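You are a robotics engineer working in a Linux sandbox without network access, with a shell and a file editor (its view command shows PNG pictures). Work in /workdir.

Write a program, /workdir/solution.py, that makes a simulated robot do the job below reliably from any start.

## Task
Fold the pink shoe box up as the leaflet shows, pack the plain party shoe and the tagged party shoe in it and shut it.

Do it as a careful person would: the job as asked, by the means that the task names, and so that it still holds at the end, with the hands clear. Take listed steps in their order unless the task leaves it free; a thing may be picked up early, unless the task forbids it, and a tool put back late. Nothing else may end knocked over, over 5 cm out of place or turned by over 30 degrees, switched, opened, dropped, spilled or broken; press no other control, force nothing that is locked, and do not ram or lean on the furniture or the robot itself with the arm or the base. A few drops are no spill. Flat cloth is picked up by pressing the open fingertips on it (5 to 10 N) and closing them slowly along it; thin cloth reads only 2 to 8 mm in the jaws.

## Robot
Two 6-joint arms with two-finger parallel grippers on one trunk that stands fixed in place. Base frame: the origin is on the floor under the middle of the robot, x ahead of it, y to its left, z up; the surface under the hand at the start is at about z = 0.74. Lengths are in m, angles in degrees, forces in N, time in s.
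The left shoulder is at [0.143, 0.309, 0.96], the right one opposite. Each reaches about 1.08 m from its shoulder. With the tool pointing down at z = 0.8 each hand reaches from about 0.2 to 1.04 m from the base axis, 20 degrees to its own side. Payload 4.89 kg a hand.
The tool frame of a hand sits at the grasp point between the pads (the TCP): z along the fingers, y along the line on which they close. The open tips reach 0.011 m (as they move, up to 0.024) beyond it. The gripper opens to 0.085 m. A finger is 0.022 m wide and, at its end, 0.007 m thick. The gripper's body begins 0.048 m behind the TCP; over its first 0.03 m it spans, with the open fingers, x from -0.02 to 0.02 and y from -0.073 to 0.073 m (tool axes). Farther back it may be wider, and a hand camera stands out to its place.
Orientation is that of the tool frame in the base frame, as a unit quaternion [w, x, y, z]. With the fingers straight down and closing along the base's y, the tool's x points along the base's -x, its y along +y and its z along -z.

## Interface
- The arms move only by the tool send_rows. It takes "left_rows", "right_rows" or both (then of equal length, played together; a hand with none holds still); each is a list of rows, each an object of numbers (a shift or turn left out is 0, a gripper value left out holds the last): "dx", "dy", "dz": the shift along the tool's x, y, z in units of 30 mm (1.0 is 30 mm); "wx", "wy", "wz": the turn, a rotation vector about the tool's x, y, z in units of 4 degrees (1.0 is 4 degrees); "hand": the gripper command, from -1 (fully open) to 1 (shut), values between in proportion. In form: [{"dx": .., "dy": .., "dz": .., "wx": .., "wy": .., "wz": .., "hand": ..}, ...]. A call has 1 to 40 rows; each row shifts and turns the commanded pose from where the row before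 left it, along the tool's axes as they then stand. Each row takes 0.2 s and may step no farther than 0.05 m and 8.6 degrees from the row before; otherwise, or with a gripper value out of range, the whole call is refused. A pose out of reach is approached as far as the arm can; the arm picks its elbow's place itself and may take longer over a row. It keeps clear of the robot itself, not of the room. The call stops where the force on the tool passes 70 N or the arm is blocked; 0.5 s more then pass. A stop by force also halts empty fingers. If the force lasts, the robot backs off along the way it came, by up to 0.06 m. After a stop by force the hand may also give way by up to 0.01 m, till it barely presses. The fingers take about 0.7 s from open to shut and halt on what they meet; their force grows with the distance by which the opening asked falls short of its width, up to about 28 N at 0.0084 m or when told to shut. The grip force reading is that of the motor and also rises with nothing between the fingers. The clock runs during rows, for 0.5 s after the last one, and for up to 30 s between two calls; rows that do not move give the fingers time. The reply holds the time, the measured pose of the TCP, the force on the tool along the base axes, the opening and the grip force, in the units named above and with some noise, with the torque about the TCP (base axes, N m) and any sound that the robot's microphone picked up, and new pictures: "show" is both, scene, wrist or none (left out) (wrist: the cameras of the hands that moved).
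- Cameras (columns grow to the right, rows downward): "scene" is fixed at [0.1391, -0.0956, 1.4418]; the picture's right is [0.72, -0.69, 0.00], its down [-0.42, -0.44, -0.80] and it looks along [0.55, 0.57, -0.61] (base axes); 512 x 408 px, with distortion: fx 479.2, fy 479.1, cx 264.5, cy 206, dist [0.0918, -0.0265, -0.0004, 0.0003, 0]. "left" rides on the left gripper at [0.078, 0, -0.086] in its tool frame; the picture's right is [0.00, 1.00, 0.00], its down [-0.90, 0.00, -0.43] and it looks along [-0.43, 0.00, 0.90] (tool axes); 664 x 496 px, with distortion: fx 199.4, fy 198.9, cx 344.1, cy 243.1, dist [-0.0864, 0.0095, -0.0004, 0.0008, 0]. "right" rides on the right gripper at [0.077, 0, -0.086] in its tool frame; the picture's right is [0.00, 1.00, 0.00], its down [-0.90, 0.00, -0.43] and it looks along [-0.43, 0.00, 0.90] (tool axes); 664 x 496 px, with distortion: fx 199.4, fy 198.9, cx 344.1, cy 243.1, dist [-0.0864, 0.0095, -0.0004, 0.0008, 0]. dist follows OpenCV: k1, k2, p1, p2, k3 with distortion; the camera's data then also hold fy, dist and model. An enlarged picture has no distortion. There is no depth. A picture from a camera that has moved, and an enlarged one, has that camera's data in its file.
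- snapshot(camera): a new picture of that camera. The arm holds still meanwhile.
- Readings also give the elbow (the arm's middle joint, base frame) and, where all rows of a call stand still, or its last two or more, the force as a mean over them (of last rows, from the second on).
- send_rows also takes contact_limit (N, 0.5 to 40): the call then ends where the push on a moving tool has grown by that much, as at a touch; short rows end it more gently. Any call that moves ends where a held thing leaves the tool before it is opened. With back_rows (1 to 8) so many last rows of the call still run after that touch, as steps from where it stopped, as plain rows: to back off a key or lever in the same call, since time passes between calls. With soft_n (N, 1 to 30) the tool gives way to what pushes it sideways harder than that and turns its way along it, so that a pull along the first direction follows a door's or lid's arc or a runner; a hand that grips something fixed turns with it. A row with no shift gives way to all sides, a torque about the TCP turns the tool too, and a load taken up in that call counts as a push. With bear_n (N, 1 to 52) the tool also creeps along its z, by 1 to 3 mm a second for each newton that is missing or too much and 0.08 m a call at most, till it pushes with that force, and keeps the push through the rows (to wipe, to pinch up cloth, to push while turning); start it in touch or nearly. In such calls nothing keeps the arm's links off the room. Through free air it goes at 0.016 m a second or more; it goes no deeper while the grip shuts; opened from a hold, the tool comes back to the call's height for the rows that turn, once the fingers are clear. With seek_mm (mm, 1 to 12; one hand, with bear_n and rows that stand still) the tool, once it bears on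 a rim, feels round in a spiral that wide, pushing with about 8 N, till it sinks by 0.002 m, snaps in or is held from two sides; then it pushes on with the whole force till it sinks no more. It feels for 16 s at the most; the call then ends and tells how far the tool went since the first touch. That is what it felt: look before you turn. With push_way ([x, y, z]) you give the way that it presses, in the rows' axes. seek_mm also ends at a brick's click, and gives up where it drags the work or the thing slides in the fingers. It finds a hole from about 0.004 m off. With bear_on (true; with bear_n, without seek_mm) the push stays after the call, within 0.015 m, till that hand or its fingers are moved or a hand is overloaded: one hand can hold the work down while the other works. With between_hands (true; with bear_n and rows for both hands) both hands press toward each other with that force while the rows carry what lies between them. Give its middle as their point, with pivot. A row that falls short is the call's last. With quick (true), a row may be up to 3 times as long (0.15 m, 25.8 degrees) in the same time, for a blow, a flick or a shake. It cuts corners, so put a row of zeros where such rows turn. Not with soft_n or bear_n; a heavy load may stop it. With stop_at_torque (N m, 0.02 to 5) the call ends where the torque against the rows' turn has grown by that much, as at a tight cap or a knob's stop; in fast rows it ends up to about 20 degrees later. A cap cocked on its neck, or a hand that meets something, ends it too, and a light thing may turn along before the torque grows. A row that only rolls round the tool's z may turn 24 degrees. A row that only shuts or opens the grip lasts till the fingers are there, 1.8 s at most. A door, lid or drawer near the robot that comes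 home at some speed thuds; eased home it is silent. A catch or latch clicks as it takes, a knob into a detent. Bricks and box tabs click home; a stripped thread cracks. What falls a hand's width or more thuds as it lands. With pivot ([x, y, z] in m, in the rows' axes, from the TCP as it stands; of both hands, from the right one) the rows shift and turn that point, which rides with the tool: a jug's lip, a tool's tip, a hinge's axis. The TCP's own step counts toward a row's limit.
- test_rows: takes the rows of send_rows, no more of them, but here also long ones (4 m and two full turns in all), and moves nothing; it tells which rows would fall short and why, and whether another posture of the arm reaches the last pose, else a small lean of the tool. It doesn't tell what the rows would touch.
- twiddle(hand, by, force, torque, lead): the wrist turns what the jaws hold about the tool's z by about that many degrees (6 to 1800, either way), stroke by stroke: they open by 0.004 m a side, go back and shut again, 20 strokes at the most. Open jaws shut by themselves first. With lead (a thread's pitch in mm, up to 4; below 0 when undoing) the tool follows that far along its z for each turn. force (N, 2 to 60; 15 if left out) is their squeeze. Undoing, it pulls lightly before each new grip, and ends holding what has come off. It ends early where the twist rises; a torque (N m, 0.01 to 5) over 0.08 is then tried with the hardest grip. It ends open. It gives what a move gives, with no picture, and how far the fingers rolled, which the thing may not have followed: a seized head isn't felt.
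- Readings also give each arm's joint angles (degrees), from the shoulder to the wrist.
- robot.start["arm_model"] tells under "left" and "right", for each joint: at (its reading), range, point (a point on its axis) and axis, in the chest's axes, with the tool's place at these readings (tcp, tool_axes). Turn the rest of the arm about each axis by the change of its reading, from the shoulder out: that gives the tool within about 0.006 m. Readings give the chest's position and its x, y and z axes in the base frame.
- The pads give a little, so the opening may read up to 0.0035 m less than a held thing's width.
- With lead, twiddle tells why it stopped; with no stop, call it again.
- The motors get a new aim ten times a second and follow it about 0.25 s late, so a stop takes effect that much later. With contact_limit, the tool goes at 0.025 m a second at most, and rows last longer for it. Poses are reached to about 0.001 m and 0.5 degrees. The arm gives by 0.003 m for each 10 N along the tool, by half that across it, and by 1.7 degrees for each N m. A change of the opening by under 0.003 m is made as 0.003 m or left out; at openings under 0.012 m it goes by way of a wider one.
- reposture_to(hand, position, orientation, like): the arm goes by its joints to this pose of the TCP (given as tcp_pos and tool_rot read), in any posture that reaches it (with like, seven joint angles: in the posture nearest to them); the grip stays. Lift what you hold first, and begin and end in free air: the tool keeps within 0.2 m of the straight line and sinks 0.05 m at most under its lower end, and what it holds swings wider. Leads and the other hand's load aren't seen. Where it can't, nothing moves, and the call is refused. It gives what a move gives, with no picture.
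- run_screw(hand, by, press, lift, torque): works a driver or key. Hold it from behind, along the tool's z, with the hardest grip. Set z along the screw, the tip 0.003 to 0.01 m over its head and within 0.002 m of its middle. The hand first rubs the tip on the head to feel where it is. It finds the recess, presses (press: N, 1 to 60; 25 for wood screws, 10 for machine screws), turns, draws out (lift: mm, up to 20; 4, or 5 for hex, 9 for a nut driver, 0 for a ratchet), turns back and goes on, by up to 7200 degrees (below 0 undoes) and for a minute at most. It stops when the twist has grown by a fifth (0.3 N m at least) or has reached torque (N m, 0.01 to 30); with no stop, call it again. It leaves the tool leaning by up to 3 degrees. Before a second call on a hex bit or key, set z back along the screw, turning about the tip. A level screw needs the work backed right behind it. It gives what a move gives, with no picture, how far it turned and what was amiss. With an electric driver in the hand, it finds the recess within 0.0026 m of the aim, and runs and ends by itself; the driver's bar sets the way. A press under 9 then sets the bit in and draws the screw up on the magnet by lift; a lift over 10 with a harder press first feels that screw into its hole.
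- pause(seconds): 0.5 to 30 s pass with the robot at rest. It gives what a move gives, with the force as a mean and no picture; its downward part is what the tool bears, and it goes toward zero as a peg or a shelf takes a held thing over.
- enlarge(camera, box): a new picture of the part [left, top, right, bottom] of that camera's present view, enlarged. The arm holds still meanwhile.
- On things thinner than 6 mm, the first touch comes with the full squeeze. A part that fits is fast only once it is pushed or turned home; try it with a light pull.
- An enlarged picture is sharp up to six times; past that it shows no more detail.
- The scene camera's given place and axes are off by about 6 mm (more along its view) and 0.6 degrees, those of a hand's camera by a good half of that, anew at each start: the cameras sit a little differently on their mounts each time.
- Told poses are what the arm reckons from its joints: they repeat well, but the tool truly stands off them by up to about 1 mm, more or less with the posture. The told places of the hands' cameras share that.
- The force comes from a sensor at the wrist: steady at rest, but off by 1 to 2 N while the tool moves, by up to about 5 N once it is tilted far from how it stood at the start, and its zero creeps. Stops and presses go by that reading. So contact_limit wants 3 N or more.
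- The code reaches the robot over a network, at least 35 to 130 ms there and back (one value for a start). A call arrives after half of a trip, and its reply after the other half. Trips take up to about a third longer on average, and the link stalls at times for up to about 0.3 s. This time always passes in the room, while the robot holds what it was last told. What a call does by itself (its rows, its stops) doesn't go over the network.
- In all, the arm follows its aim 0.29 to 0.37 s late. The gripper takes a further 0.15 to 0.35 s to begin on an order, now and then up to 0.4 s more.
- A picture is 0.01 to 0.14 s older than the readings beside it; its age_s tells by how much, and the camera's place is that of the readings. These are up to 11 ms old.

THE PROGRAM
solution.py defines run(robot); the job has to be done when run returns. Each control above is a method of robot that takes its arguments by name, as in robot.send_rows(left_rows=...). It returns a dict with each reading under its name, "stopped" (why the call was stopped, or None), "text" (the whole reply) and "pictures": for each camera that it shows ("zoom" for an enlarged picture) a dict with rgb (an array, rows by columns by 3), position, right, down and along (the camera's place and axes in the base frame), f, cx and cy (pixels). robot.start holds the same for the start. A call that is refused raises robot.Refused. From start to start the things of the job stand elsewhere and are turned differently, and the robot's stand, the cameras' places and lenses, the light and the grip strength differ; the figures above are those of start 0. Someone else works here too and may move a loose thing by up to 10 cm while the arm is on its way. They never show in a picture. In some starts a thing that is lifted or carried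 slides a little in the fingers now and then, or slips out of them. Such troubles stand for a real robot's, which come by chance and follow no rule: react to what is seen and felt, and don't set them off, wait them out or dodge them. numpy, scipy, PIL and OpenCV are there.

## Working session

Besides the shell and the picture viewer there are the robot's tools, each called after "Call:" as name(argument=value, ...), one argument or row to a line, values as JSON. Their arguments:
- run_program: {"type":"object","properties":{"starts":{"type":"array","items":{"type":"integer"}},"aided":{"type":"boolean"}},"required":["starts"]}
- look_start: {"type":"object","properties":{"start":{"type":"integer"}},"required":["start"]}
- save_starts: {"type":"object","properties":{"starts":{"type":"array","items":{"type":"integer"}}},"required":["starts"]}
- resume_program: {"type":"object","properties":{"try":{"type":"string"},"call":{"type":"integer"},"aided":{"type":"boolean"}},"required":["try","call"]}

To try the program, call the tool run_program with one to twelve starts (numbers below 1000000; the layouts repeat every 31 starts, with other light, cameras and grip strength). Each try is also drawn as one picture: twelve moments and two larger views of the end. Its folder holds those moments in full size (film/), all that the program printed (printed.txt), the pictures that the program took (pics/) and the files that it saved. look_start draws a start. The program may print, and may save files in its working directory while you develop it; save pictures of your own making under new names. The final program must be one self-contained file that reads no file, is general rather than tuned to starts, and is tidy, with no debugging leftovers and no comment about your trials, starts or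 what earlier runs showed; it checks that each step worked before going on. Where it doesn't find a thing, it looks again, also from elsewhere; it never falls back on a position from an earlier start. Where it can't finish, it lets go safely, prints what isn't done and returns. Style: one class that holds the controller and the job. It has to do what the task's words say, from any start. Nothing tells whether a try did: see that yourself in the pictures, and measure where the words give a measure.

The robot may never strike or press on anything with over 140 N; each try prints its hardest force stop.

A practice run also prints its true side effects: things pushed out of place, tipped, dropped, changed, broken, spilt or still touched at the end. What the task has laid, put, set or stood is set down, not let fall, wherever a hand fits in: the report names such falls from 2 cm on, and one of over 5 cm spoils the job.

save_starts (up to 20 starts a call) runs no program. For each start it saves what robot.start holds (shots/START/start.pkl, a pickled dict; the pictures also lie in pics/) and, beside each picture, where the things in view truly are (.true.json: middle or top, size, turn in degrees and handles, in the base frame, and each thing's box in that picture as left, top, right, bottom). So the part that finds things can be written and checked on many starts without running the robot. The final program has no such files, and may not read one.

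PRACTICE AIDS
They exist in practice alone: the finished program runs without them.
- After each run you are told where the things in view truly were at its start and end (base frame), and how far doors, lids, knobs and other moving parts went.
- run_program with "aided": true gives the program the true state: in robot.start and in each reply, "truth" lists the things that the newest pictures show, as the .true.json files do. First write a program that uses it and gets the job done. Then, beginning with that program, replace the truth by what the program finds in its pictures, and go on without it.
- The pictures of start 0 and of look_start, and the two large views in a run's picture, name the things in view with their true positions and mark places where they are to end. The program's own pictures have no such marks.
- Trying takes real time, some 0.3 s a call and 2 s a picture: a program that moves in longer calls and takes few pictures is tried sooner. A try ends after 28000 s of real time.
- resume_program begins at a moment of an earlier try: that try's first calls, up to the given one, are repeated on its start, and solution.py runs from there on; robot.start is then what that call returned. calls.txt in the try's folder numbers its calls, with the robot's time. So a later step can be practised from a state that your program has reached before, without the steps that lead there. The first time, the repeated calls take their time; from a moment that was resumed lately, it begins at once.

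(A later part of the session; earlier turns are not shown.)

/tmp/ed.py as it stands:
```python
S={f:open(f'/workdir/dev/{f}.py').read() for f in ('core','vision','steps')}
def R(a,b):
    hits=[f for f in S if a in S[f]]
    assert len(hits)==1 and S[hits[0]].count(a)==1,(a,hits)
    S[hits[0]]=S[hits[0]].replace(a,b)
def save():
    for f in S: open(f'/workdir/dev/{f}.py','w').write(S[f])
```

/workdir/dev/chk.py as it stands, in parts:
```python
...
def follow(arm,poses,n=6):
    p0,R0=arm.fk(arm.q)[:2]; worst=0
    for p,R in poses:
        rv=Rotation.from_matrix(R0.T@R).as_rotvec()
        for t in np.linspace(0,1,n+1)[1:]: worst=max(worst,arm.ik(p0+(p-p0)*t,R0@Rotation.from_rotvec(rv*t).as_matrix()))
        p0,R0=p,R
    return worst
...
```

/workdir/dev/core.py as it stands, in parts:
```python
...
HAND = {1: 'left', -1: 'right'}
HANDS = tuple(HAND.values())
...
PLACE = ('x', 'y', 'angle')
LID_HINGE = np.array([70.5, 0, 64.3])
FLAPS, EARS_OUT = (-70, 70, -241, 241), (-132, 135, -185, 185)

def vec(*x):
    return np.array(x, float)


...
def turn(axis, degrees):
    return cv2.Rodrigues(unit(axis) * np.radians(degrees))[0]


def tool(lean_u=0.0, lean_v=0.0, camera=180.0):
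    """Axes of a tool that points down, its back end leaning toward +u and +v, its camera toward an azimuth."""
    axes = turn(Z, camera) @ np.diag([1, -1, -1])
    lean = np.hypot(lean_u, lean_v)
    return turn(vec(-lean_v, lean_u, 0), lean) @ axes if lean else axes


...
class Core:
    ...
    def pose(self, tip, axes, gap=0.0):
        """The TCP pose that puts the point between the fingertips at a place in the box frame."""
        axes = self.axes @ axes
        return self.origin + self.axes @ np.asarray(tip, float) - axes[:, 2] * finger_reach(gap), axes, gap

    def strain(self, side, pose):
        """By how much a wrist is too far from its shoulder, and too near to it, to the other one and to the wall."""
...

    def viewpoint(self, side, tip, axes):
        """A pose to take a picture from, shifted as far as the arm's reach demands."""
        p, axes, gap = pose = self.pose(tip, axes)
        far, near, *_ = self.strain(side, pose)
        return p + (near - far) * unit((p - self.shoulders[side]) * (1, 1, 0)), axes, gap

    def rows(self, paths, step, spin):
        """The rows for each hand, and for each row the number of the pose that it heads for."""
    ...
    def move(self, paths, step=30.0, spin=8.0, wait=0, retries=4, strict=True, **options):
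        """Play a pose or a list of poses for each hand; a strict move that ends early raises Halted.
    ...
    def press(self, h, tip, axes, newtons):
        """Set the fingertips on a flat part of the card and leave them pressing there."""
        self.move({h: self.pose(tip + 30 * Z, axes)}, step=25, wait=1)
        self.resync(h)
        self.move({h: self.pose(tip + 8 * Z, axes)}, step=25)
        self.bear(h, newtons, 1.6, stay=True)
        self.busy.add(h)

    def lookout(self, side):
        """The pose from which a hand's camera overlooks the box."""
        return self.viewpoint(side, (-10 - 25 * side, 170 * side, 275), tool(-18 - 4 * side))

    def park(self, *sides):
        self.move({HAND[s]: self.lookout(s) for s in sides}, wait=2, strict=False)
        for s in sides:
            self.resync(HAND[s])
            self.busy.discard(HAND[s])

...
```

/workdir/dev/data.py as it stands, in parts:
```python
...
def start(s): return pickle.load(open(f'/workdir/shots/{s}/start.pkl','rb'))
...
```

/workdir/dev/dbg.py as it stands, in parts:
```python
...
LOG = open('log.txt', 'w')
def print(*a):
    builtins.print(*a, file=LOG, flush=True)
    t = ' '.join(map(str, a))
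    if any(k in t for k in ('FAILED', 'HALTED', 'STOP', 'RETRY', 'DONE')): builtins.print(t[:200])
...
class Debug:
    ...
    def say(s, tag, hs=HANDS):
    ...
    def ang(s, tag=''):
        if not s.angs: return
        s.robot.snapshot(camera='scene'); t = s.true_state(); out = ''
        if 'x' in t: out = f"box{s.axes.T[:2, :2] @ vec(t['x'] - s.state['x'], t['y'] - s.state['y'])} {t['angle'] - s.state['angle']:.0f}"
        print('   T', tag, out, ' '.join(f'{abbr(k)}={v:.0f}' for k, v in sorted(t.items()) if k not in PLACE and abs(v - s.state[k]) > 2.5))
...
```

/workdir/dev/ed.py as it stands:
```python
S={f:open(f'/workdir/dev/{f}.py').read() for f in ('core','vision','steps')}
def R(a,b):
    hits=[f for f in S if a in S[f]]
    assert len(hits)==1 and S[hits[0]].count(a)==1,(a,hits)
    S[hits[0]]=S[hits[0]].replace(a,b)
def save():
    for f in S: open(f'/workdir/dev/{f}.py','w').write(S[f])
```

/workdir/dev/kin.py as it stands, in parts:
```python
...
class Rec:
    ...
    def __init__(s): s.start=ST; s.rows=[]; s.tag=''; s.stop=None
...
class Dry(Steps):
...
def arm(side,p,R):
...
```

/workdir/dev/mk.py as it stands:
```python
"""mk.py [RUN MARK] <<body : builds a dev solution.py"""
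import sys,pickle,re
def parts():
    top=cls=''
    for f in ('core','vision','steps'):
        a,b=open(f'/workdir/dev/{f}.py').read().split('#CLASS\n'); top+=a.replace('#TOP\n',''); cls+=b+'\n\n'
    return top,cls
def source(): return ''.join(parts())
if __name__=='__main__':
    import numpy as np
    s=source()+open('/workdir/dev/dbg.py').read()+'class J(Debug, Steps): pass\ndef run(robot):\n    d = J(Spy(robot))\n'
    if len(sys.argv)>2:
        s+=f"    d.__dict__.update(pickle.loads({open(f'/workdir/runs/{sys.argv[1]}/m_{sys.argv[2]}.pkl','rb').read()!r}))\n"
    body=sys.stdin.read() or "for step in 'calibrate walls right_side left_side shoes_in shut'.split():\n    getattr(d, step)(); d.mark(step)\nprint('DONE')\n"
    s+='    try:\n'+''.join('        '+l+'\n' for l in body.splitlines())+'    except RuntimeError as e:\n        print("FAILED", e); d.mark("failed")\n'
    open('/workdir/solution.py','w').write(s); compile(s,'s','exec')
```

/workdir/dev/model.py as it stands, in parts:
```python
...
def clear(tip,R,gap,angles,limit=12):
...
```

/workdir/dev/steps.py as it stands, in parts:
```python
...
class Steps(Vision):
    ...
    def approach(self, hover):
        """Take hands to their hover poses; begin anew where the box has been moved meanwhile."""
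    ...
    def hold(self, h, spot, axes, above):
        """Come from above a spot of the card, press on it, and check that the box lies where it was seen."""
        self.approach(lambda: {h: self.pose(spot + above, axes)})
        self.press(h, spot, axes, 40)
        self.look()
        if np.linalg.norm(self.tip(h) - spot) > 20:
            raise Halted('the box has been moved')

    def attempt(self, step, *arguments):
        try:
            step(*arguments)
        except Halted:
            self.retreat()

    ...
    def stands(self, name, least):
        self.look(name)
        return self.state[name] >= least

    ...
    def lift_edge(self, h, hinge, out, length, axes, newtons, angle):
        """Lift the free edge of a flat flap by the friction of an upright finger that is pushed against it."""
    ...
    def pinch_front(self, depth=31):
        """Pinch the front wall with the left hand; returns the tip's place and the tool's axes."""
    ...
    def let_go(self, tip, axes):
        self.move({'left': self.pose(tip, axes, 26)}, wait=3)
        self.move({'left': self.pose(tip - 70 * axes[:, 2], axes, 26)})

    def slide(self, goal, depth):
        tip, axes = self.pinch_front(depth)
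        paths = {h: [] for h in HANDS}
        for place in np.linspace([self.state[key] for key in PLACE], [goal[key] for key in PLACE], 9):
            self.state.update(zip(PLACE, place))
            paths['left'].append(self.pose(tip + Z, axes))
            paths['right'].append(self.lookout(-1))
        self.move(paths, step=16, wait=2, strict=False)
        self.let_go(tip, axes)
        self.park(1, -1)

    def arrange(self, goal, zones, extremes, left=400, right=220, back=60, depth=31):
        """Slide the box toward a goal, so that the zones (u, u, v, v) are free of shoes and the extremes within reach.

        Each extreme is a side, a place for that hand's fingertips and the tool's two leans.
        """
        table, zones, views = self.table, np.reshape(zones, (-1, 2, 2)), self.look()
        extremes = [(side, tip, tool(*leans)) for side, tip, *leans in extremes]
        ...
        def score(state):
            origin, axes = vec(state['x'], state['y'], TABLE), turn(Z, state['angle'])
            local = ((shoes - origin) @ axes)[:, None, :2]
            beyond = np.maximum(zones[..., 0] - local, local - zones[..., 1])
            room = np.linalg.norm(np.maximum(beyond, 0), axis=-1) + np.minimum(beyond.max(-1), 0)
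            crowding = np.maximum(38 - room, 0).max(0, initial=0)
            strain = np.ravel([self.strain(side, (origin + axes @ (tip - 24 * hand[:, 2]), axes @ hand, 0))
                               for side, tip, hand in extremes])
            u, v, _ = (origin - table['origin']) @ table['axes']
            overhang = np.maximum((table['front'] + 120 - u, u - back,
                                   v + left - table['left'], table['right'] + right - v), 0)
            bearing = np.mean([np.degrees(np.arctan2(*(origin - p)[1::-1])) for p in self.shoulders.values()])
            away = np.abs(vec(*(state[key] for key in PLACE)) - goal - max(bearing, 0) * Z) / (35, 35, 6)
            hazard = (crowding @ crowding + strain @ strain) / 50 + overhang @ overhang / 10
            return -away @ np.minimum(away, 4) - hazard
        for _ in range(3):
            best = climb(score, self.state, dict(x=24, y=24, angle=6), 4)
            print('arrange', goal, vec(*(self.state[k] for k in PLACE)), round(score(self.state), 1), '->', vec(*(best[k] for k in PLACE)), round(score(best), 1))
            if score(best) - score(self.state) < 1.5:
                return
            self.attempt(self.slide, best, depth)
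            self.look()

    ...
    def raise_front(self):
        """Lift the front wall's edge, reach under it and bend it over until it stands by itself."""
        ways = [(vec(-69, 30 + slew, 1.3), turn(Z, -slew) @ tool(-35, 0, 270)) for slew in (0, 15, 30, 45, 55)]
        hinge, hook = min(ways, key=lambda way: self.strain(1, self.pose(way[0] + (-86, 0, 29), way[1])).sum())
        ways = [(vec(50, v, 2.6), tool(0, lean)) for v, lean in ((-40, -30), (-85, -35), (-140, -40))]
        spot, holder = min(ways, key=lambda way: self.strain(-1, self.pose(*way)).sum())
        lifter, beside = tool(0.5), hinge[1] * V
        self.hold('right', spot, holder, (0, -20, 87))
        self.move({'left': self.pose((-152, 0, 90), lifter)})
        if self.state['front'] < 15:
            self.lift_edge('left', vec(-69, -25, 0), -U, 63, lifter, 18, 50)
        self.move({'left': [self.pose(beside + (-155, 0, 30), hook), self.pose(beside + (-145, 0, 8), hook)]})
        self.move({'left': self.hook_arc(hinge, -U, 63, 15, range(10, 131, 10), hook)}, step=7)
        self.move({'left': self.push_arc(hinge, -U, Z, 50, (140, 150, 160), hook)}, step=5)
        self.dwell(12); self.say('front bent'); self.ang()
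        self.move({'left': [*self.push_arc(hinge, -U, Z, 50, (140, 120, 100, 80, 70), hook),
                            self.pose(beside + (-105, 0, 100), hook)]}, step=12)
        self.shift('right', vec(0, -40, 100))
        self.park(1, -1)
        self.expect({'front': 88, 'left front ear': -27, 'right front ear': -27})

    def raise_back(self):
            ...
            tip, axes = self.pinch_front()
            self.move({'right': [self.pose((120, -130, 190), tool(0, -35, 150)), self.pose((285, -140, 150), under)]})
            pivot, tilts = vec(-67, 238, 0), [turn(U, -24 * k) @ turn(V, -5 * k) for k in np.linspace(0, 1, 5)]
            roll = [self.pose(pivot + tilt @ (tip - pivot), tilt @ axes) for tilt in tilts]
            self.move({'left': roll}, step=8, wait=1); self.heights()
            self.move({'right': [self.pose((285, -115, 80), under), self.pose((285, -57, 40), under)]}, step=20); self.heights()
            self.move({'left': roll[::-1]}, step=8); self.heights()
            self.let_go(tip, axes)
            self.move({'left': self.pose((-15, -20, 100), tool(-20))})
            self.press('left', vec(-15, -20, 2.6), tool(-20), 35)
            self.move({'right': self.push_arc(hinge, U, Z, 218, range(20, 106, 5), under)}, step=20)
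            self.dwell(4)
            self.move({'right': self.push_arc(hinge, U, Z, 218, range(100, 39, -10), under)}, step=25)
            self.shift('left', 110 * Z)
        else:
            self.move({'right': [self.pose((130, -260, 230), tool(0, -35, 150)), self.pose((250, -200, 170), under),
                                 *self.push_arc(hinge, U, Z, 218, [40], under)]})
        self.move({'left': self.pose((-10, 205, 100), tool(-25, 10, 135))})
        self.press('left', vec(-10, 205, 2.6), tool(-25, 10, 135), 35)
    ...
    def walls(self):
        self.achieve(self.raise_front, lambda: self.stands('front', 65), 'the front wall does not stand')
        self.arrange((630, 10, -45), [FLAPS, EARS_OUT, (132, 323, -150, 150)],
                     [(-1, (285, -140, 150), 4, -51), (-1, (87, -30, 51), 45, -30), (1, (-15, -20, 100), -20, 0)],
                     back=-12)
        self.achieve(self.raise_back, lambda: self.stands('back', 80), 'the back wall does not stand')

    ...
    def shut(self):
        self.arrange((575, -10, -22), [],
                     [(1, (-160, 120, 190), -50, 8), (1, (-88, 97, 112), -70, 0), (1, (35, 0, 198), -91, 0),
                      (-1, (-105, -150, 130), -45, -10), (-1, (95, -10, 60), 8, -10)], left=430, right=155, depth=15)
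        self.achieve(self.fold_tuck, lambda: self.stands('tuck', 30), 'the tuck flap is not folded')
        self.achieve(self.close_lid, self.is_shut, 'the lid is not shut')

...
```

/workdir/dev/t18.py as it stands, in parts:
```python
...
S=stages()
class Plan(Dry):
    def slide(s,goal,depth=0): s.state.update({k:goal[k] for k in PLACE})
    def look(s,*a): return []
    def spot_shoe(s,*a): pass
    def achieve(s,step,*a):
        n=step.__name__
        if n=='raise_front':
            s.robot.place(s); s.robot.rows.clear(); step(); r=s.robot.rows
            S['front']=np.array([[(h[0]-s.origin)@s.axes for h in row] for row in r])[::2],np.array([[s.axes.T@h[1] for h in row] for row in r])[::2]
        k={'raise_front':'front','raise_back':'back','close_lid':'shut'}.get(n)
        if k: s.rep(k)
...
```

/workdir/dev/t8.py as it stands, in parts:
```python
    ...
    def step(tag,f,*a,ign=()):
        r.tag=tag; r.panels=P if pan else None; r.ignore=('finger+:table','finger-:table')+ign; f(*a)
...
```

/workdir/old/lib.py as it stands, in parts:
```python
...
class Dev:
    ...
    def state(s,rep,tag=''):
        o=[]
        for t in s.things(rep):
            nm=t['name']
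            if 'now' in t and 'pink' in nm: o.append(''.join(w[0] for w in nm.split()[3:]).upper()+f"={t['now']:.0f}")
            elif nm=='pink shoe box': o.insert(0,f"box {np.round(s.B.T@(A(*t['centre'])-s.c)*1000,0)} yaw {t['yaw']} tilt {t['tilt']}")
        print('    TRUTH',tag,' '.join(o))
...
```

```bash
cd /workdir/dev; cat > e.py <<'EOF'
from ed import *
R('''    def slide(self, goal, depth):
        tip, axes = self.pinch_front(depth)
        paths = {h: [] for h in HANDS}
        for place in np.linspace([self.state[key] for key in PLACE], [goal[key] for key in PLACE], 9):
            self.state.update(zip(PLACE, place))
            paths['left'].append(self.pose(tip + Z, axes))
            paths['right'].append(self.lookout(-1))
        self.move(paths, step=16, wait=2, strict=False)
        self.let_go(tip, axes)
        self.park(1, -1)

    def arrange(self, goal, zones, extremes, left=400, right=220, back=60, depth=31):
        """Slide the box toward a goal, so that the zones (u, u, v, v) are free of shoes and the extremes within reach.

        Each extreme is a side, a place for that hand's fingertips and the tool's two leans.
        """
''','''    def follow(self, goal, poses):
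        """Take the box frame to a goal, and with it both hands, whose poses in it a function gives."""
        way = []
        for place in np.linspace([self.state[key] for key in PLACE], [goal[key] for key in PLACE], 9):
            self.state.update(zip(PLACE, place))
            way.append(poses())
        self.move({h: [step[h] for step in way] for h in HANDS}, step=16, wait=2, strict=False)

    def drag(self, goal):
        """Slide the flat blank with both hands pressed on its base."""
        def both(z):
            return {h: self.pose((45, side * 85, z), tool(0, side * 25, 180 - 60 * side)) for side, h in HAND.items()}
        self.approach(lambda: both(120))
        self.move(both(12))
        self.move(both(-3), step=4, wait=2); self.say('drag')
        self.follow(goal, lambda: both(-3)); self.say('dragged')
        self.move(both(120))
        self.park(1, -1)

    def slide(self, goal):
        """Slide the box by its front wall, which is pinched only by its rim once the shoes are in."""
        tip, axes = self.pinch_front(31 if self.packed is None else 15)
        self.follow(goal, lambda: {'left': self.pose(tip + Z, axes), 'right': self.lookout(-1)})
        self.let_go(tip, axes)
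        self.park(1, -1)

    def arrange(self, goal, zones, extremes, left=400, right=220, depth=280):
        """Slide the box toward a goal, so that the zones (u, u, v, v) are free of shoes and the extremes within reach.

        Each extreme is a side, a place for that hand's fingertips and the tool's two leans. The box's middle keeps
        the distances given from the table's left and right edge, and no more than depth from its front edge.
        """
''')
R("u - back,","u - table['front'] - depth,")
R("self.attempt(self.slide, best, depth)","self.attempt(self.slide if self.state['front'] > 45 else self.drag, best)")
R("left=430, right=155, depth=15)","left=430, right=155)")
R('''        ways = [(vec(50, v, 2.6), tool(0, lean)) for v, lean in ((-40, -30), (-85, -35), (-140, -40))]
        spot, holder = min(ways, key=lambda way: self.strain(-1, self.pose(*way)).sum())
        lifter, beside = tool(0.5), hinge[1] * V
        self.hold('right', spot, holder, (0, -20, 87))
        self.move({'left': self.pose((-152, 0, 90), lifter)})
        if self.state['front'] < 15:
            self.lift_edge('left', vec(-69, -25, 0), -U, 63, lifter, 18, 50)
''','''        edge, lifter = self.easiest(1, ((-152, -25, 0), tool(0.5)), ((-152, 85, 0), tool(0.5, 20)))
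        spot, holder = self.easiest(-1, *(((50, v + 0.55 * (edge[1] + 25), 2.6), tool(0, lean))
                                          for v, lean in ((-40, -30), (-85, -35), (-140, -40))))
        self.hold('right', spot, holder, (0, -20, 87))
        self.move({'left': self.pose(edge + (0, 25, 90), lifter)})
        if self.state['front'] < 15:
            self.lift_edge('left', edge + 83 * U, -U, 63, lifter, 18, 50)
''')
R('''        ways = [(vec(-69, 30 + slew, 1.3), turn(Z, -slew) @ tool(-35, 0, 270)) for slew in (0, 15, 30, 45, 55)]
        hinge, hook = min(ways, key=lambda way: self.strain(1, self.pose(way[0] + (-86, 0, 29), way[1])).sum())
''','''        start, hook = self.easiest(1, *(((-155, 30 + slew, 30), turn(Z, -slew) @ tool(-35, 0, 270))
                                        for slew in (0, 15, 30, 45, 55)))
''')
R('''        self.move({'left': [self.pose(beside + (-155, 0, 30), hook), self.pose(beside + (-145, 0, 8), hook)]})
''','''        self.move({'left': [self.pose(start, hook), self.pose(start + (10, 0, -22), hook)]})
        hinge = vec(-69, start[1], 1.3)
''')
R("self.pose(beside + (-105, 0, 100), hook)]}","self.pose(start + (50, 0, 70), hook)]}")
R('''            self.move({'left': self.pose((-15, -20, 100), tool(-20))})
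            self.press('left', vec(-15, -20, 2.6), tool(-20), 35)
''','''            spot, holder = self.easiest(1, *(((-15, -20, 2.6), tool(-20, lean)) for lean in (0, 15, 28)))
            self.move({'left': self.pose(spot + 97 * Z, holder)})
            self.press('left', spot, holder, 35)
''')
R('''    def viewpoint(self''','''    def easiest(self, side, *ways):
        """Of several places of the fingertips, each with the tool's axes, the first that strains the arm least."""
        tip, axes = min(ways, key=lambda way: self.strain(side, self.pose(*way)).sum())
        return vec(*tip), axes

    def viewpoint(self''')
R('''        self.achieve(self.raise_front, lambda: self.stands('front', 65), 'the front wall does not stand')
        self.arrange((630, 10, -45), [FLAPS, EARS_OUT, (132, 323, -150, 150)],
                     [(-1, (285, -140, 150), 4, -51), (-1, (87, -30, 51), 45, -30), (1, (-15, -20, 100), -20, 0)],
                     back=-12)
''','''        if self.strain(1, self.pose((-152, 85, 0), tool(0, 20)))[1] > 15:
            self.arrange([self.state[key] for key in PLACE], [FLAPS, EARS_OUT, LID, TUCK],
                         [(1, (-152, 85, 0), 0, 20), (1, (-155, 85, 30), -20, 29), (-1, (50, -25, 0), 0, -35)],
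                         left=300, depth=180)
        self.achieve(self.raise_front, lambda: self.stands('front', 65), 'the front wall does not stand')
        self.arrange((630, 10, -45), [FLAPS, EARS_OUT, LID, TUCK],
                     [(-1, (285, -140, 150), 4, -51), (-1, (87, -30, 51), 45, -30), (1, (-15, -20, 100), -20, 28),
                      (1, (-69, 35, 32), 0, 0)], depth=180)
''')
R("FLAPS, EARS_OUT = (-70, 70, -241, 241), (-132, 135, -185, 185)","FLAPS, EARS_OUT, LID, TUCK = (-70, 70, -241, 241), (-132, 135, -185, 185), (132, 250, -150, 150), (250, 323, -92, 92)")
save()
s=open('t18.py').read()
s=s.replace("    def look(s,*a)","    drag=slide\n    def hold(s,h,spot,axes,above): s.move({h:s.pose(spot+above,axes)}); s.press(h,spot,axes,40)\n    def look(s,*a)")
s=s.replace("""        k={'raise_front'""","""        if n=='raise_back':
            s.robot.place(s); s.robot.rows.clear(); step(); r=s.robot.rows
            S['back']=np.array([[(h[0]-s.origin)@s.axes for h in row] for row in r])[::2],np.array([[s.axes.T@h[1] for h in row] for row in r])[::2]
        k={'raise_front'""")
open('t18.py','w').write(s)
EOF
python3 e.py; python3 t18.py 2>&1 | cut -c1-260 > /tmp/plan_new.txt; cat /tmp/plan_new.txt
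```

```text
0 fr(548,477,2;176) | ba(497,453,-22;125) bench=-33| ri(599,444,-18;226) links=11| le(569,324,-1;195) | lshoe0/0 | rshoe20/0 | sh(641,252,-22;266) 
1 fr(676,-88,-19;168) | ba(655,-40,-45;119) | ri(667,-28,-46;119) | le(619,-76,-22;120) | lshoe45/0 | rshoe0/0 | sh(643,-52,-22;119) 
2 fr(627,-86,-39;180) | ba(630,-11,-45;129) | ri(633,-11,-36;131) | le(588,-47,-22;125) wall=2| lshoe35/10 wall=10| rshoe0/0 | sh(597,-32,-22;121) 
3 fr(615,0,-71;160) | ba(630,6,-45;166) | ri(651,-12,-42;194) bench=5| le(591,-21,-22;158) | lshoe0/0 | rshoe0/0 | sh(597,-24,-24;164) 
4 fr(564,-63,-32;168) | ba(618,6,-44;157) | ri(627,3,-37;166) | le(585,-39,-22;166) wall=4| lshoe15/0 | rshoe0/0 | sh(597,-21,-24;161) 
5 fr(692,69,-65;164) | ba(632,27,-42;152) | ri(632,27,-42;152) bench=2| le(590,-21,-22;156) | lshoe40/0 | rshoe0/0 | sh(599,-24,-23;165) 
6 fr(693,46,-59;180) | ba(630,22,-41;153) | ri(630,22,-41;153) bench=-3| le(591,-20,-22;155) | lshoe15/0 | rshoe0/0 | sh(603,-17,-23;161) 
7 fr(691,-4,-54;164) | ba(640,8,-43;120) | ri(640,8,-43;120) | le(610,-22,-22;120) | lshoe40/0 | rshoe0/0 | sh(613,-19,-22;120) 
8 fr(700,-57,-28;160) | ba(667,-33,-45;120) | ri(667,-33,-45;120) | le(625,-75,-22;119) | lshoe25/5 wall=3| rshoe0/0 | sh(640,-60,-22;119) 
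9 fr(674,-139,-59;152) | ba(674,-91,-44;118) | ri(683,-82,-44;118) | le(647,-118,-21;118) wall=-0| lshoe45/0 farL=19| rshoe0/0 | sh(647,-118,-21;118) nearR=18
10 fr(658,-12,-35;148) | ba(631,-0,-45;120) | ri(646,6,-46;127) | le(595,-36,-22;120) | lshoe15/5 | rshoe0/0 | sh(619,-12,-22;120) 
11 fr(534,-46,-26;140) | ba(621,2,-45;168) | ri(627,-1,-37;174) | le(588,-43,-22;176) wall=2| lshoe0/5 | rshoe0/0 | sh(600,-19,-23;168) 
12 fr(663,11,-66;140) | ba(633,8,-44;121) | ri(645,8,-47;130) | le(597,-25,-22;120) | lshoe40/0 | rshoe0/0 | sh(606,-16,-22;119) 
13 fr(663,-38,-59;172) | ba(633,4,-45;121) | ri(648,4,-46;132) | le(597,-32,-22;121) | lshoe40/0 | rshoe0/0 | sh(597,-32,-22;121) 
14 fr(704,85,-53;164) | ba(632,25,-41;157) | ri(632,25,-41;157) bench=-4| le(590,-20,-22;160) | lshoe30/0 | rshoe0/0 | sh(599,-20,-23;166) 
15 fr(628,34,-30;144) | ba(697,70,-48;168) | ri(646,88,-61;119) links=-17| le(598,13,-22;137) | lshoe25/0 | rshoe0/0 | sh(601,-11,-25;156) 
17 fr(709,10,-51;172) | ba(637,10,-44;121) | ri(637,10,-44;121) | le(607,-20,-22;121) | lshoe40/0 | rshoe0/0 | sh(604,-23,-22;121) 
19 fr(709,10,-51;172) | ba(637,10,-44;121) | ri(637,10,-44;121) | le(607,-20,-22;121) | lshoe40/0 | rshoe0/0 | sh(604,-23,-22;121) 
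20 fr(393,493,-2;170) links=-18| ba(405,442,-17;181) nearL=7 j6L=9 bench=-3 arms=19 links=-26| ri(477,382,-5;252) bench=9 links=-14| le(507,331,4;282) nearL=-19| lshoe0/0 | rshoe10/0 | sh(531,196,-36;304) nearL=-13 arms=-16 links=-61
```

```bash
cd /workdir/dev; sed -i 's/right=220, depth=280/right=220, depth=320/' steps.py; python3 t18.py 2>&1 | cut -c1-260 | grep -E "^(0|15|20) "; cd ..; python3 dev/mk.py </dev/null
```

```text
0 fr(548,477,2;176) | ba(497,453,-22;125) bench=-33| ri(599,444,-18;226) links=11| le(569,324,-1;195) | lshoe0/0 | rshoe20/0 | sh(641,252,-22;266) 
15 fr(628,34,-30;144) | ba(697,70,-48;168) | ri(646,88,-61;119) links=-17| le(598,13,-22;137) | lshoe25/0 | rshoe0/0 | sh(601,-11,-25;156) 
20 fr(393,493,-2;170) links=-18| ba(405,442,-17;181) nearL=7 j6L=9 bench=-3 arms=19 links=-26| ri(477,382,-5;252) bench=9 links=-14| le(546,334,4;321) nearL=20| lshoe0/0 | rshoe15/0 | sh(564,202,-32;337) nearL=1 arms=15 links=-30
```

Call:
run_program(
  starts=[20],
  aided=true,
)

```text
start 20: the program ran to its end; ended at 187 s after 112 calls; force stops 2, the hardest at 70 N; side effects: none; picture: runs/093_start20/film.png
truly, at the start (base frame, m): pink shoe box middle [0.372, 0.426, 0.741], turned -67.0 degrees; plain party shoe middle [0.619, 0.697, 0.76], turned 2.0 degrees; pink shoe box inside top [0.375, 0.427, 0.743], turned -67.0 degrees; tagged party shoe middle [0.578, 0.189, 0.76], turned 2.0 degrees; steel shank middle [0.665, -0.027, 0.779], turned 180.0 degrees; leather sole middle [0.625, -0.105, 0.782], turned 180.0 degrees; sole rest middle [0.625, -0.08, 0.77], turned -180.0 degrees; pink shoe box right inner wall middle [0.454, 0.233, 0.741], turned to 0.0 degrees (shut 90.0, open 0.0); unsoled court shoe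 middle [0.625, -0.229, 0.83], turned -180.0 degrees; pink shoe box left inner wall middle [0.29, 0.618, 0.741], turned to 0.0 degrees (shut 90.0, open 0.0); pink shoe box right wall top middle [0.44, 0.265, 0.741], turned to 0.0 degrees (shut 90.0, open 0.0); pink shoe box left wall top middle [0.303, 0.587, 0.741], turned to 0.0 degrees (shut 90.0, open 0.0); pink shoe box left back ear middle [0.41, 0.59, 0.741], turned to 0.0 degrees (shut 90.0, open 0.0); pink shoe box right outer wall middle [0.427, 0.297, 0.741], turned to 0.0 degrees (shut 90.0, open 0.0); pink shoe box left outer wall middle [0.317, 0.555, 0.741], turned to 0.0 degrees (shut 90.0, open 0.0); pink shoe box right back ear middle [0.516, 0.34, 0.741], turned to 0.0 degrees (shut 90.0, open 0.0)
truly, at the end (base frame, m): pink shoe box middle [0.397, 0.451, 0.741], turned -85.0 degrees; plain party shoe middle [0.619, 0.697, 0.76], turned 2.0 degrees; pink shoe box inside top [0.401, 0.452, 0.743], turned -85.0 degrees; tagged party shoe middle [0.578, 0.189, 0.76], turned 2.0 degrees; pink shoe box left inner wall middle [0.378, 0.66, 0.742], turned to -0.0 degrees (shut 90.0, open 0.0); pink shoe box left wall top middle [0.381, 0.625, 0.742], turned to -0.1 degrees (shut 90.0, open 0.0); pink shoe box right wall top middle [0.412, 0.277, 0.742], turned to -0.0 degrees (shut 90.0, open 0.0); pink shoe box right outer wall middle [0.409, 0.312, 0.742], turned to 0.0 degrees (shut 90.0, open 0.0); pink shoe box left outer wall middle [0.384, 0.591, 0.742], turned to 0.1 degrees (shut 90.0, open 0.0); pink shoe box right inner wall middle [0.415, 0.243, 0.742], turned to -0.0 degrees (shut 90.0, open 0.0); pink shoe box left front ear middle [0.288, 0.578, 0.753], turned to 0.2 degrees (shut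 90.0, open 0.0); pink shoe box right front ear middle [0.312, 0.307, 0.753], turned to 0.1 degrees (shut 90.0, open 0.0); pink shoe box right back ear middle [0.508, 0.324, 0.742], turned to 0.0 degrees (shut 90.0, open 0.0); pink shoe box left back ear middle [0.484, 0.596, 0.742], turned to 0.5 degrees (shut 90.0, open 0.0); pink shoe box front wall middle [0.299, 0.443, 0.753], turned to 22.0 degrees (shut 90.0, open 0.0); pink shoe box back wall middle [0.497, 0.46, 0.742], turned to 0.1 degrees (shut 90.0, open 0.0)
truly, parts that move: pink shoe box right inner wall turns from 90 (shut) to 0 (open) degrees: 0 at the start, 0 to 0 on the way, -0 at the end; pink shoe box left inner wall turns from 90 (shut) to 0 (open) degrees: 0 at the start, 0 to 0 on the way, -0 at the end; pink shoe box right wall top turns from 90 (shut) to 0 (open) degrees: 0 at the start, 0 to 0 on the way, -0 at the end; pink shoe box left wall top turns from 90 (shut) to 0 (open) degrees: 0 at the start, -0.1 to 0 on the way, -0.1 at the end; pink shoe box left back ear turns from 90 (shut) to 0 (open) degrees: 0 at the start, 0 to 0.6 on the way, 0.5 at the end; pink shoe box right outer wall turns from 90 (shut) to 0 (open) degrees: 0 at the start, 0 to 0 on the way, 0 at the end; pink shoe box left outer wall turns from 90 (shut) to 0 (open) degrees: 0 at the start, 0 to 0.4 on the way, 0.1 at the end; pink shoe box right back ear turns from 90 (shut) to 0 (open) degrees: 0 at the start, 0 to 0.1 on the way, 0 at the end
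[25] |l [15 54 8] F[0 0 1] w0.0 |r [ 59 -112 8] F[0 1 3] w0.0 STOP in row 7 (left hand): the force on the tool passed its limit at 70 N (the readings are from after the stop); the commanded pose is no
[25] dragged |l [15 54 8] F[0 0 1] w0.0 |r [ 59 -112 8] F[0 1 3] w0.0 STOP in row 7 (left hand): the force on the tool passed its limit at 70 N (the readings are from after the stop); the commanded po
[35] |l [12 54 7] F[2 0 3] w0.0 |r [ 59 -110 8] F[-1 1 3] w0.0 STOP in row 5 (left hand): the force on the tool passed its limit at 70 N (the readings are from after the stop); the commanded pose is n
[35] dragged |l [12 54 7] F[2 0 3] w0.0 |r [ 59 -110 8] F[-1 1 3] w0.0 STOP in row 5 (left hand): the force on the tool passed its limit at 70 N (the readings are from after the stop); the commanded p
[37] |l [-22 157 249] F[ 1 -1 -0] w0.0 |r [ 20 -158 248] F[-0 0 -1] w0.0 STOP in row 10 (left hand): the arm was blocked (arm near the other arm); the commanded pose is now the measured one
[67] HALTED |l [-155 86 30] F[ 3 -1 -0] w0.0 |r [53 21 4] F[ 2 -5 40] w0.0 err[3 1 0] ## left hand out of reach, approached as far as the arm can: row 6 (row 6: the arm would meet the robot's body; sh
[76] RETRY the front wall does not stand
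[85] HALTED |l [-155 86 33] F[ 2 -1 -1] w0.0 |r [51 21 3] F[ -6 -10 39] w0.0 ## left hand out of reach, approached as far as the arm can: row 6 (row 6: the arm would meet the robot's body; short by 0.
[94] RETRY the front wall does not stand
[103] HALTED |l [-153 88 39] F[ 2 -0 -0] w0.0 |r [50 20 3] F[-7 -9 40] w0.0 ## left hand out of reach, approached as far as the arm can: row 5 (row 5: the arm would meet the robot's body; short by 0.0
[112] RETRY the front wall does not stand
FAILED the front wall does not stand
```

```bash
cd /workdir; cut -c1-230 runs/093_start20/log.txt | sed -n 4,32p
```

```text
=== calibrate [17] t=34
[19] look 564/604 min0.91 d[ 0.1 -0.2] ERR[0.8 0.7] 0.3
[19] shoe 1.43 [334.2 153.7 0. -24.1 0. ] ERRplain[-0.4 3.5 0. ] -3 t0
[19] shoe 1.54 [ 97.2 -301. 0. -18.5 0. ] ERRtagge[ 2.9 -0. 0. ] 3 t0
arrange [np.float64(372.2977626467763), np.float64(427.11398700568014), np.float64(23.327141012763008)] [372.5 427.   23.3] -1158.6 -> [387.5 499.   -0.7] -48.7
[22] look 419/481 min0.86 d[-0.1 0.7] ERR[0.7 1.4] 0.2
[24] drag |l [46 85 6] F[-2 -5 36] w0.0 err[1 0 9] |r [ 46 -86 7] F[-3 -1 19] w0.0 err[ 1 -1 10]
[25] |l [15 54 8] F[0 0 1] w0.0 |r [ 59 -112 8] F[0 1 3] w0.0 STOP in row 7 (left hand): the force on the tool passed its limit at 70 N (the readings are from after the stop); the commanded pose is now the measured one
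[25] dragged |l [15 54 8] F[0 0 1] w0.0 |r [ 59 -112 8] F[0 1 3] w0.0 STOP in row 7 (left hand): the force on the tool passed its limit at 70 N (the readings are from after the stop); the commanded pose is now the measured one
[27] ## left hand out of reach, approached as far as the arm can: row 9 (row 9: the arm would meet the other arm; short by 0.015 m and 5.0 degrees) ## right hand out of reach, approached as far as the arm can: row 9 (row 9: the ar
[29] look 639/685 min0.92 d[ -9.1 -50.5] ERR[0.7 1.6] 0.2
arrange [np.float64(372.2977626467763), np.float64(427.11398700568014), np.float64(23.327141012763008)] [377.7 448.6  17.2] -745.7 -> [389.7 496.6  -0.8] -48.6
[32] look 433/481 min0.89 d[-0.1 -0.3] ERR[1.1 0.9] 0.2
[34] drag |l [46 84 6] F[-1 -5 31] w0.0 err[ 0 -0 9] |r [ 46 -85 7] F[-3 -1 17] w0.0 err[ 1 0 10]
[35] |l [12 54 7] F[2 0 3] w0.0 |r [ 59 -110 8] F[-1 1 3] w0.0 STOP in row 5 (left hand): the force on the tool passed its limit at 70 N (the readings are from after the stop); the commanded pose is now the measured one
[35] dragged |l [12 54 7] F[2 0 3] w0.0 |r [ 59 -110 8] F[-1 1 3] w0.0 STOP in row 5 (left hand): the force on the tool passed its limit at 70 N (the readings are from after the stop); the commanded pose is now the measured one
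[37] |l [-22 157 249] F[ 1 -1 -0] w0.0 |r [ 20 -158 248] F[-0 0 -1] w0.0 STOP in row 10 (left hand): the arm was blocked (arm near the other arm); the commanded pose is now the measured one
[39] look 575/639 min0.88 d[ -9.5 -43. ] ERR[0.6 1.7] -0.3
arrange [np.float64(372.2977626467763), np.float64(427.11398700568014), np.float64(23.327141012763008)] [379.6 453.7  15.7] -622.9 -> [403.6 483.7  -2.3] -47.6
[42] look 439/481 min0.88 d[-0.3 -0.4] ERR[0.8 1.1] -0.3
[44] drag |l [45 85 7] F[-2 -4 32] w0.0 err[ 0 -0 10] |r [ 45 -84 7] F[-2 -1 18] w0.0 err[-0 0 10]
[45] dragged |l [41 85 6] F[-13 -3 31] w0.0 err[-3 0 9] |r [ 47 -86 7] F[ 4 -6 17] w0.0 err[ 2 -1 10]
[49] look 679/723 min0.90 d[ -9.6 -12.7] ERR[0.5 1.4] 0.6
[52] look 457/504 min0.86 d[ 0.3 -0.1] ERR[1. 1.3] 0.6
[56] look 306/321 min0.95 d[0.3 0.6] ERR[1. 2.] 0.7
lifted 18.2 [-13.4   0.9   8.3] centre -1.5 low 0.9
[67] HALTED |l [-155 86 30] F[ 3 -1 -0] w0.0 |r [53 21 4] F[ 2 -5 40] w0.0 err[3 1 0] ## left hand out of reach, approached as far as the arm can: row 6 (row 6: the arm would meet the robot's body; short by 0.024 m and 0.0 degrees
[74] ## right hand out of reach, approached as far as the arm can: row 3 (row 3: the arm would meet the other arm; short by 0.016 m and 4.0 degrees)
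[76] look 525/565 min0.88 d[ 1. -6.3] ERR[1.6 1.7] 0.1 F=21(22)
```

View /workdir/runs/093_start20/film.png

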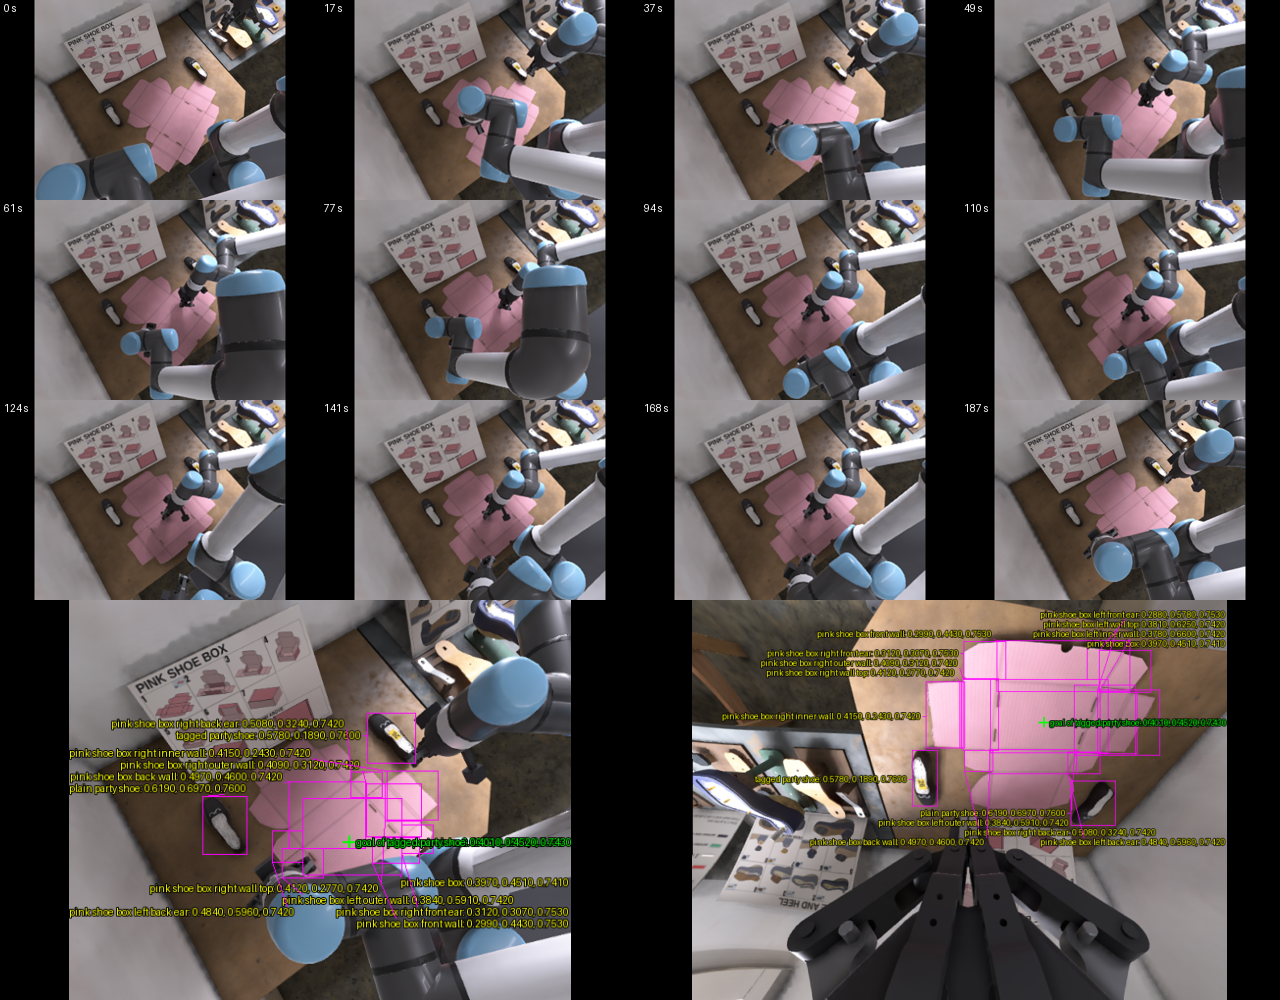

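```bash
cd /workdir/dev; cat > t28.py <<'EOF'
from kin import *
N='upper0 upper fore w1w2 w2W Wtool body cam finger'.split()
def clear(pl,pr):
    (a,rad,_),(b,_,_)=arm(1,pl[0][None],pl[1][None]),arm(-1,pr[0][None],pr[1][None])
    D=np.linalg.norm(a[0][:,None]-b[0][None],axis=-1)-rad[:,None]-rad; i,j=np.unravel_index(D.argmin(),D.shape)
    return round(D.min()),N[i//5],i%5,N[j//5],j%5,a[0][i].round(),b[0][j].round()
if __name__=='__main__':
    r=Rec(); d=Dry.__new__(Dry); d.thick=3; Steps.__init__(d,r)
    for x,y,a in ((372,427,23),(378,449,17),(388,499,-1),(403,484,-2),(397,451,5),(405,442,-17),(477,382,-5),(546,334,4),(564,202,-32),(548,477,2),(497,453,-22)):
        d.state.update(x=x,y=y,angle=a)
        print((x,y,a),'park',clear(d.lookout(1),d.lookout(-1)),'drag',clear(*(d.pose((45,s*85,0),tool(0,s*25,180-60*s)) for s in (1,-1)))[:5])
EOF
python3 t28.py | sed 's/array//g; s/np.int64//g; s/  */ /g'
```

```text
(372, 427, 23) park (113, 'upper0', (3), 'w1w2', (4), ([ 123., 229., 1243.]), ([ 335., 173., 1252.])) drag (150, 'finger', (4), 'finger', (4))
(378, 449, 17) park (84, 'upper0', (3), 'w1w2', (4), ([ 139., 233., 1242.]), ([ 324., 192., 1254.])) drag (150, 'finger', (4), 'finger', (4))
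(388, 499, -1) park (20, 'upper0', (3), 'w1w2', (4), ([ 161., 248., 1244.]), ([ 286., 244., 1261.])) drag (126, 'upper0', (0), 'w1w2', (4))
(403, 484, -2) park (42, 'upper0', (3), 'w1w2', (4), ([ 150., 243., 1245.]), ([ 296., 231., 1261.])) drag (143, 'upper0', (0), 'w1w2', (4))
(397, 451, 5) park (70, 'upper0', (3), 'w1w2', (4), ([ 136., 230., 1241.]), ([ 308., 195., 1258.])) drag (150, 'finger', (4), 'finger', (4))
(405, 442, -17) park (33, 'upper0', (3), 'w1w2', (4), ([ 129., 252., 1256.]), ([ 259., 207., 1268.])) drag (132, 'upper0', (0), 'w1w2', (4))
(477, 382, -5) park (167, 'upper0', (1), 'cam', (4), ([ 137., 298., 1057.]), ([ 365., 221., 1115.])) drag (150, 'finger', (4), 'finger', (4))
(546, 334, 4) park (214, 'body', (0), 'body', (4), ([ 467., 454., 1102.]), ([ 547., 209., 1106.])) drag (150, 'finger', (4), 'finger', (4))
(564, 202, -32) park (214, 'body', (0), 'body', (4), ([ 571., 345., 1102.]), ([ 491., 100., 1106.])) drag (150, 'finger', (4), 'finger', (4))
(548, 477, 2) park (201, 'upper0', (3), 'w1w2', (4), ([ 135., 292., 1274.]), ([ 433., 219., 1256.])) drag (150, 'finger', (4), 'finger', (4))
(497, 453, -22) park (96, 'upper0', (3), 'w1w2', (4), ([ 146., 307., 1277.]), ([ 332., 231., 1268.])) drag (150, 'finger', (4), 'finger', (4))
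```

```bash
cd /workdir; python3 dev/mk.py 086_start20 calibrate <<'EOF'
import builtins
def both(z): return {h: d.pose((45, side * 85, z), tool(0, side * 25, 180 - 60 * side)) for side, h in HAND.items()}
d.move(both(120), wait=2); d.say('a'); d.move(both(12)); d.move(both(-1), step=4, wait=2); d.say('p')
for place in np.linspace([d.state[k] for k in PLACE], [388, 499, -1], 9)[1:]:
    d.state.update(zip(PLACE, place)); d.move(both(-1), strict=False); d.say(str(np.round(d.now['left_joint angles'])))
d.move(both(120)); d.angs = True; d.ang()
LOG.flush(); builtins.print(open('log.txt').read())
EOF
```

```text
(no output)
```

Call:
resume_program(
  try="086_start20",
  call=17,
  aided=true,
)

```text
start 20: the program ran to its end; ended at 51 s after 13 calls; force stops 0; side effects: none; picture: runs/094_start20/film.png
truly, at the start (base frame, m): pink shoe box middle [0.372, 0.426, 0.741], turned -67.0 degrees; plain party shoe middle [0.619, 0.697, 0.76], turned 2.0 degrees; pink shoe box inside top [0.375, 0.427, 0.743], turned -67.0 degrees; tagged party shoe middle [0.578, 0.189, 0.76], turned 2.0 degrees; steel shank middle [0.665, -0.027, 0.779], turned 180.0 degrees; leather sole middle [0.625, -0.105, 0.782], turned 180.0 degrees; sole rest middle [0.625, -0.08, 0.77], turned -180.0 degrees; pink shoe box right inner wall middle [0.454, 0.233, 0.741], turned to 0.0 degrees (shut 90.0, open 0.0); unsoled court shoe middle [0.625, -0.229, 0.83], turned -180.0 degrees; pink shoe box left inner wall middle [0.29, 0.618, 0.741], turned to 0.0 degrees (shut 90.0, open 0.0); pink shoe box right wall top middle [0.44, 0.265, 0.741], turned to 0.0 degrees (shut 90.0, open 0.0); pink shoe box left wall top middle [0.303, 0.587, 0.741], turned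 to 0.0 degrees (shut 90.0, open 0.0); pink shoe box left back ear middle [0.41, 0.59, 0.741], turned to 0.0 degrees (shut 90.0, open 0.0); pink shoe box right outer wall middle [0.427, 0.297, 0.741], turned to 0.0 degrees (shut 90.0, open 0.0); pink shoe box left outer wall middle [0.317, 0.555, 0.741], turned to 0.0 degrees (shut 90.0, open 0.0); pink shoe box right back ear middle [0.516, 0.34, 0.741], turned to 0.0 degrees (shut 90.0, open 0.0)
truly, at the end (base frame, m): pink shoe box middle [0.38, 0.471, 0.741], turned -81.0 degrees; plain party shoe middle [0.619, 0.697, 0.76], turned 2.0 degrees; pink shoe box inside top [0.384, 0.472, 0.743], turned -81.0 degrees; tagged party shoe middle [0.578, 0.189, 0.76], turned 2.0 degrees; pink shoe box left back ear middle [0.458, 0.621, 0.742], turned to 0.1 degrees (shut 90.0, open 0.0); pink shoe box right outer wall middle [0.401, 0.333, 0.742], turned to 0.0 degrees (shut 90.0, open 0.0); pink shoe box left outer wall middle [0.359, 0.61, 0.742], turned to 0.0 degrees (shut 90.0, open 0.0); pink shoe box right back ear middle [0.499, 0.352, 0.742], turned to 0.0 degrees (shut 90.0, open 0.0); pink shoe box left wall top middle [0.354, 0.644, 0.742], turned to 0.0 degrees (shut 90.0, open 0.0); pink shoe box back wall middle [0.48, 0.487, 0.742], turned to 0.0 degrees (shut 90.0, open 0.0); pink shoe box right wall top middle [0.407, 0.299, 0.742], turned to 0.0 degrees (shut 90.0, open 0.0); pink shoe box left inner wall middle [0.349, 0.678, 0.742], turned to 0.0 degrees (shut 90.0, open 0.0); pink shoe box left lid wing middle [0.561, 0.621, 0.742], turned to 0.2 degrees (shut 90.0, open 0.0); pink shoe box right inner wall middle [0.412, 0.265, 0.742], turned to 0.0 degrees (shut 90.0, open 0.0); pink shoe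 box right front ear middle [0.303, 0.322, 0.742], turned to 0.0 degrees (shut 90.0, open 0.0); pink shoe box front wall middle [0.281, 0.456, 0.742], turned to 0.1 degrees (shut 90.0, open 0.0)
truly, parts that move: pink shoe box right inner wall turns from 90 (shut) to 0 (open) degrees: 0 at the start, 0 to 0 on the way, 0 at the end; pink shoe box left inner wall turns from 90 (shut) to 0 (open) degrees: 0 at the start, 0 to 0 on the way, 0 at the end; pink shoe box right wall top turns from 90 (shut) to 0 (open) degrees: 0 at the start, 0 to 0 on the way, 0 at the end; pink shoe box left wall top turns from 90 (shut) to 0 (open) degrees: 0 at the start, 0 to 0 on the way, 0 at the end; pink shoe box left back ear turns from 90 (shut) to 0 (open) degrees: 0 at the start, 0 to 0.1 on the way, 0.1 at the end; pink shoe box right outer wall turns from 90 (shut) to 0 (open) degrees: 0 at the start, 0 to 0.1 on the way, 0 at the end; pink shoe box left outer wall turns from 90 (shut) to 0 (open) degrees: 0 at the start, 0 to 0.2 on the way, 0 at the end; pink shoe box right back ear turns from 90 (shut) to 0 (open) degrees: 0 at the start, 0 to 0 on the way, 0 at the end
[1] a |l [ 46 85 120] F[ 1 -0 -1] w0.0 |r [ 46 -86 120] F[0 0 1] w0.0
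[3] p |l [46 85 7] F[ 1 -7 26] w0.0 err[1 0 8] |r [ 46 -86 7] F[-3 -1 14] w0.0 err[ 1 -1 8]
[4] [ -59 12 0 145 140 71 -101] |l [43 84 6] F[-9 -5 26] w0.0 err[-2 -1 7] |r [ 47 -88 7] F[-0 -6 14] w0.0 err[ 2 -3 8]
[5] [ -58 13 0 143 138 71 -104] |l [44 85 6] F[-9 -4 22] w0.0 err[-1 0 7] |r [ 48 -88 7] F[ 1 -6 14] w0.0 err[ 2 -3 8]
[6] [ -57 15 0 140 136 72 -106] |l [43 84 6] F[-10 -4 25] w0.0 err[-1 -1 7] |r [ 48 -88 7] F[ 2 -5 12] w0.0 err[ 3 -3 8]
[7] [ -56 16 0 137 134 73 -108] |l [43 85 6] F[-9 -6 27] w0.0 err[-1 -0 7] |r [ 48 -88 7] F[ 3 -5 13] w0.0 err[ 3 -3 8]
[8] [ -55 17 0 135 132 74 -110] |l [44 84 7] F[-9 -5 23] w0.0 err[-1 -1 8] |r [ 48 -87 7] F[ 2 -5 13] w0.0 err[ 3 -2 8]
[9] [ -54 18 0 132 131 74 -112] |l [45 86 6] F[-5 -2 22] w0.0 err[-0 1 7] |r [ 48 -87 7] F[ 2 -6 13] w0.0 err[ 3 -2 8]
[10] [ -54 20 0 130 129 75 -114] |l [44 85 6] F[-8 -5 24] w0.0 err[-1 -0 7] |r [ 48 -87 7] F[ 3 -5 12] w0.0 err[ 3 -2 8]
[11] [ -53 21 0 128 128 76 -116] |l [44 84 7] F[-7 -8 22] w0.0 err[-1 -1 8] |r [ 49 -87 7] F[ 3 -4 13] w0.0 err[ 3 -2 8]
   T  box[ -7.5 -28.1] 10
```

```bash
cd /workdir; python3 dev/mk.py 086_start20 calibrate <<'EOF'
import builtins
d.angs = True
def both(z): return {h: d.pose((45, side * 100, z), tool()) for side, h in HAND.items()}
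d.move(both(120), wait=2); d.move(both(12)); d.move(both(-0.5), step=4, wait=2); d.say('p')
for place in np.linspace([d.state[k] for k in PLACE], [388, 499, -1], 3)[1:]:
    d.follow(dict(zip(PLACE, place)), lambda: both(-0.5)); d.say('f'); d.ang()
d.move(both(120)); d.ang()
LOG.flush(); builtins.print(open('log.txt').read())
EOF
```

```text
(no output)
```

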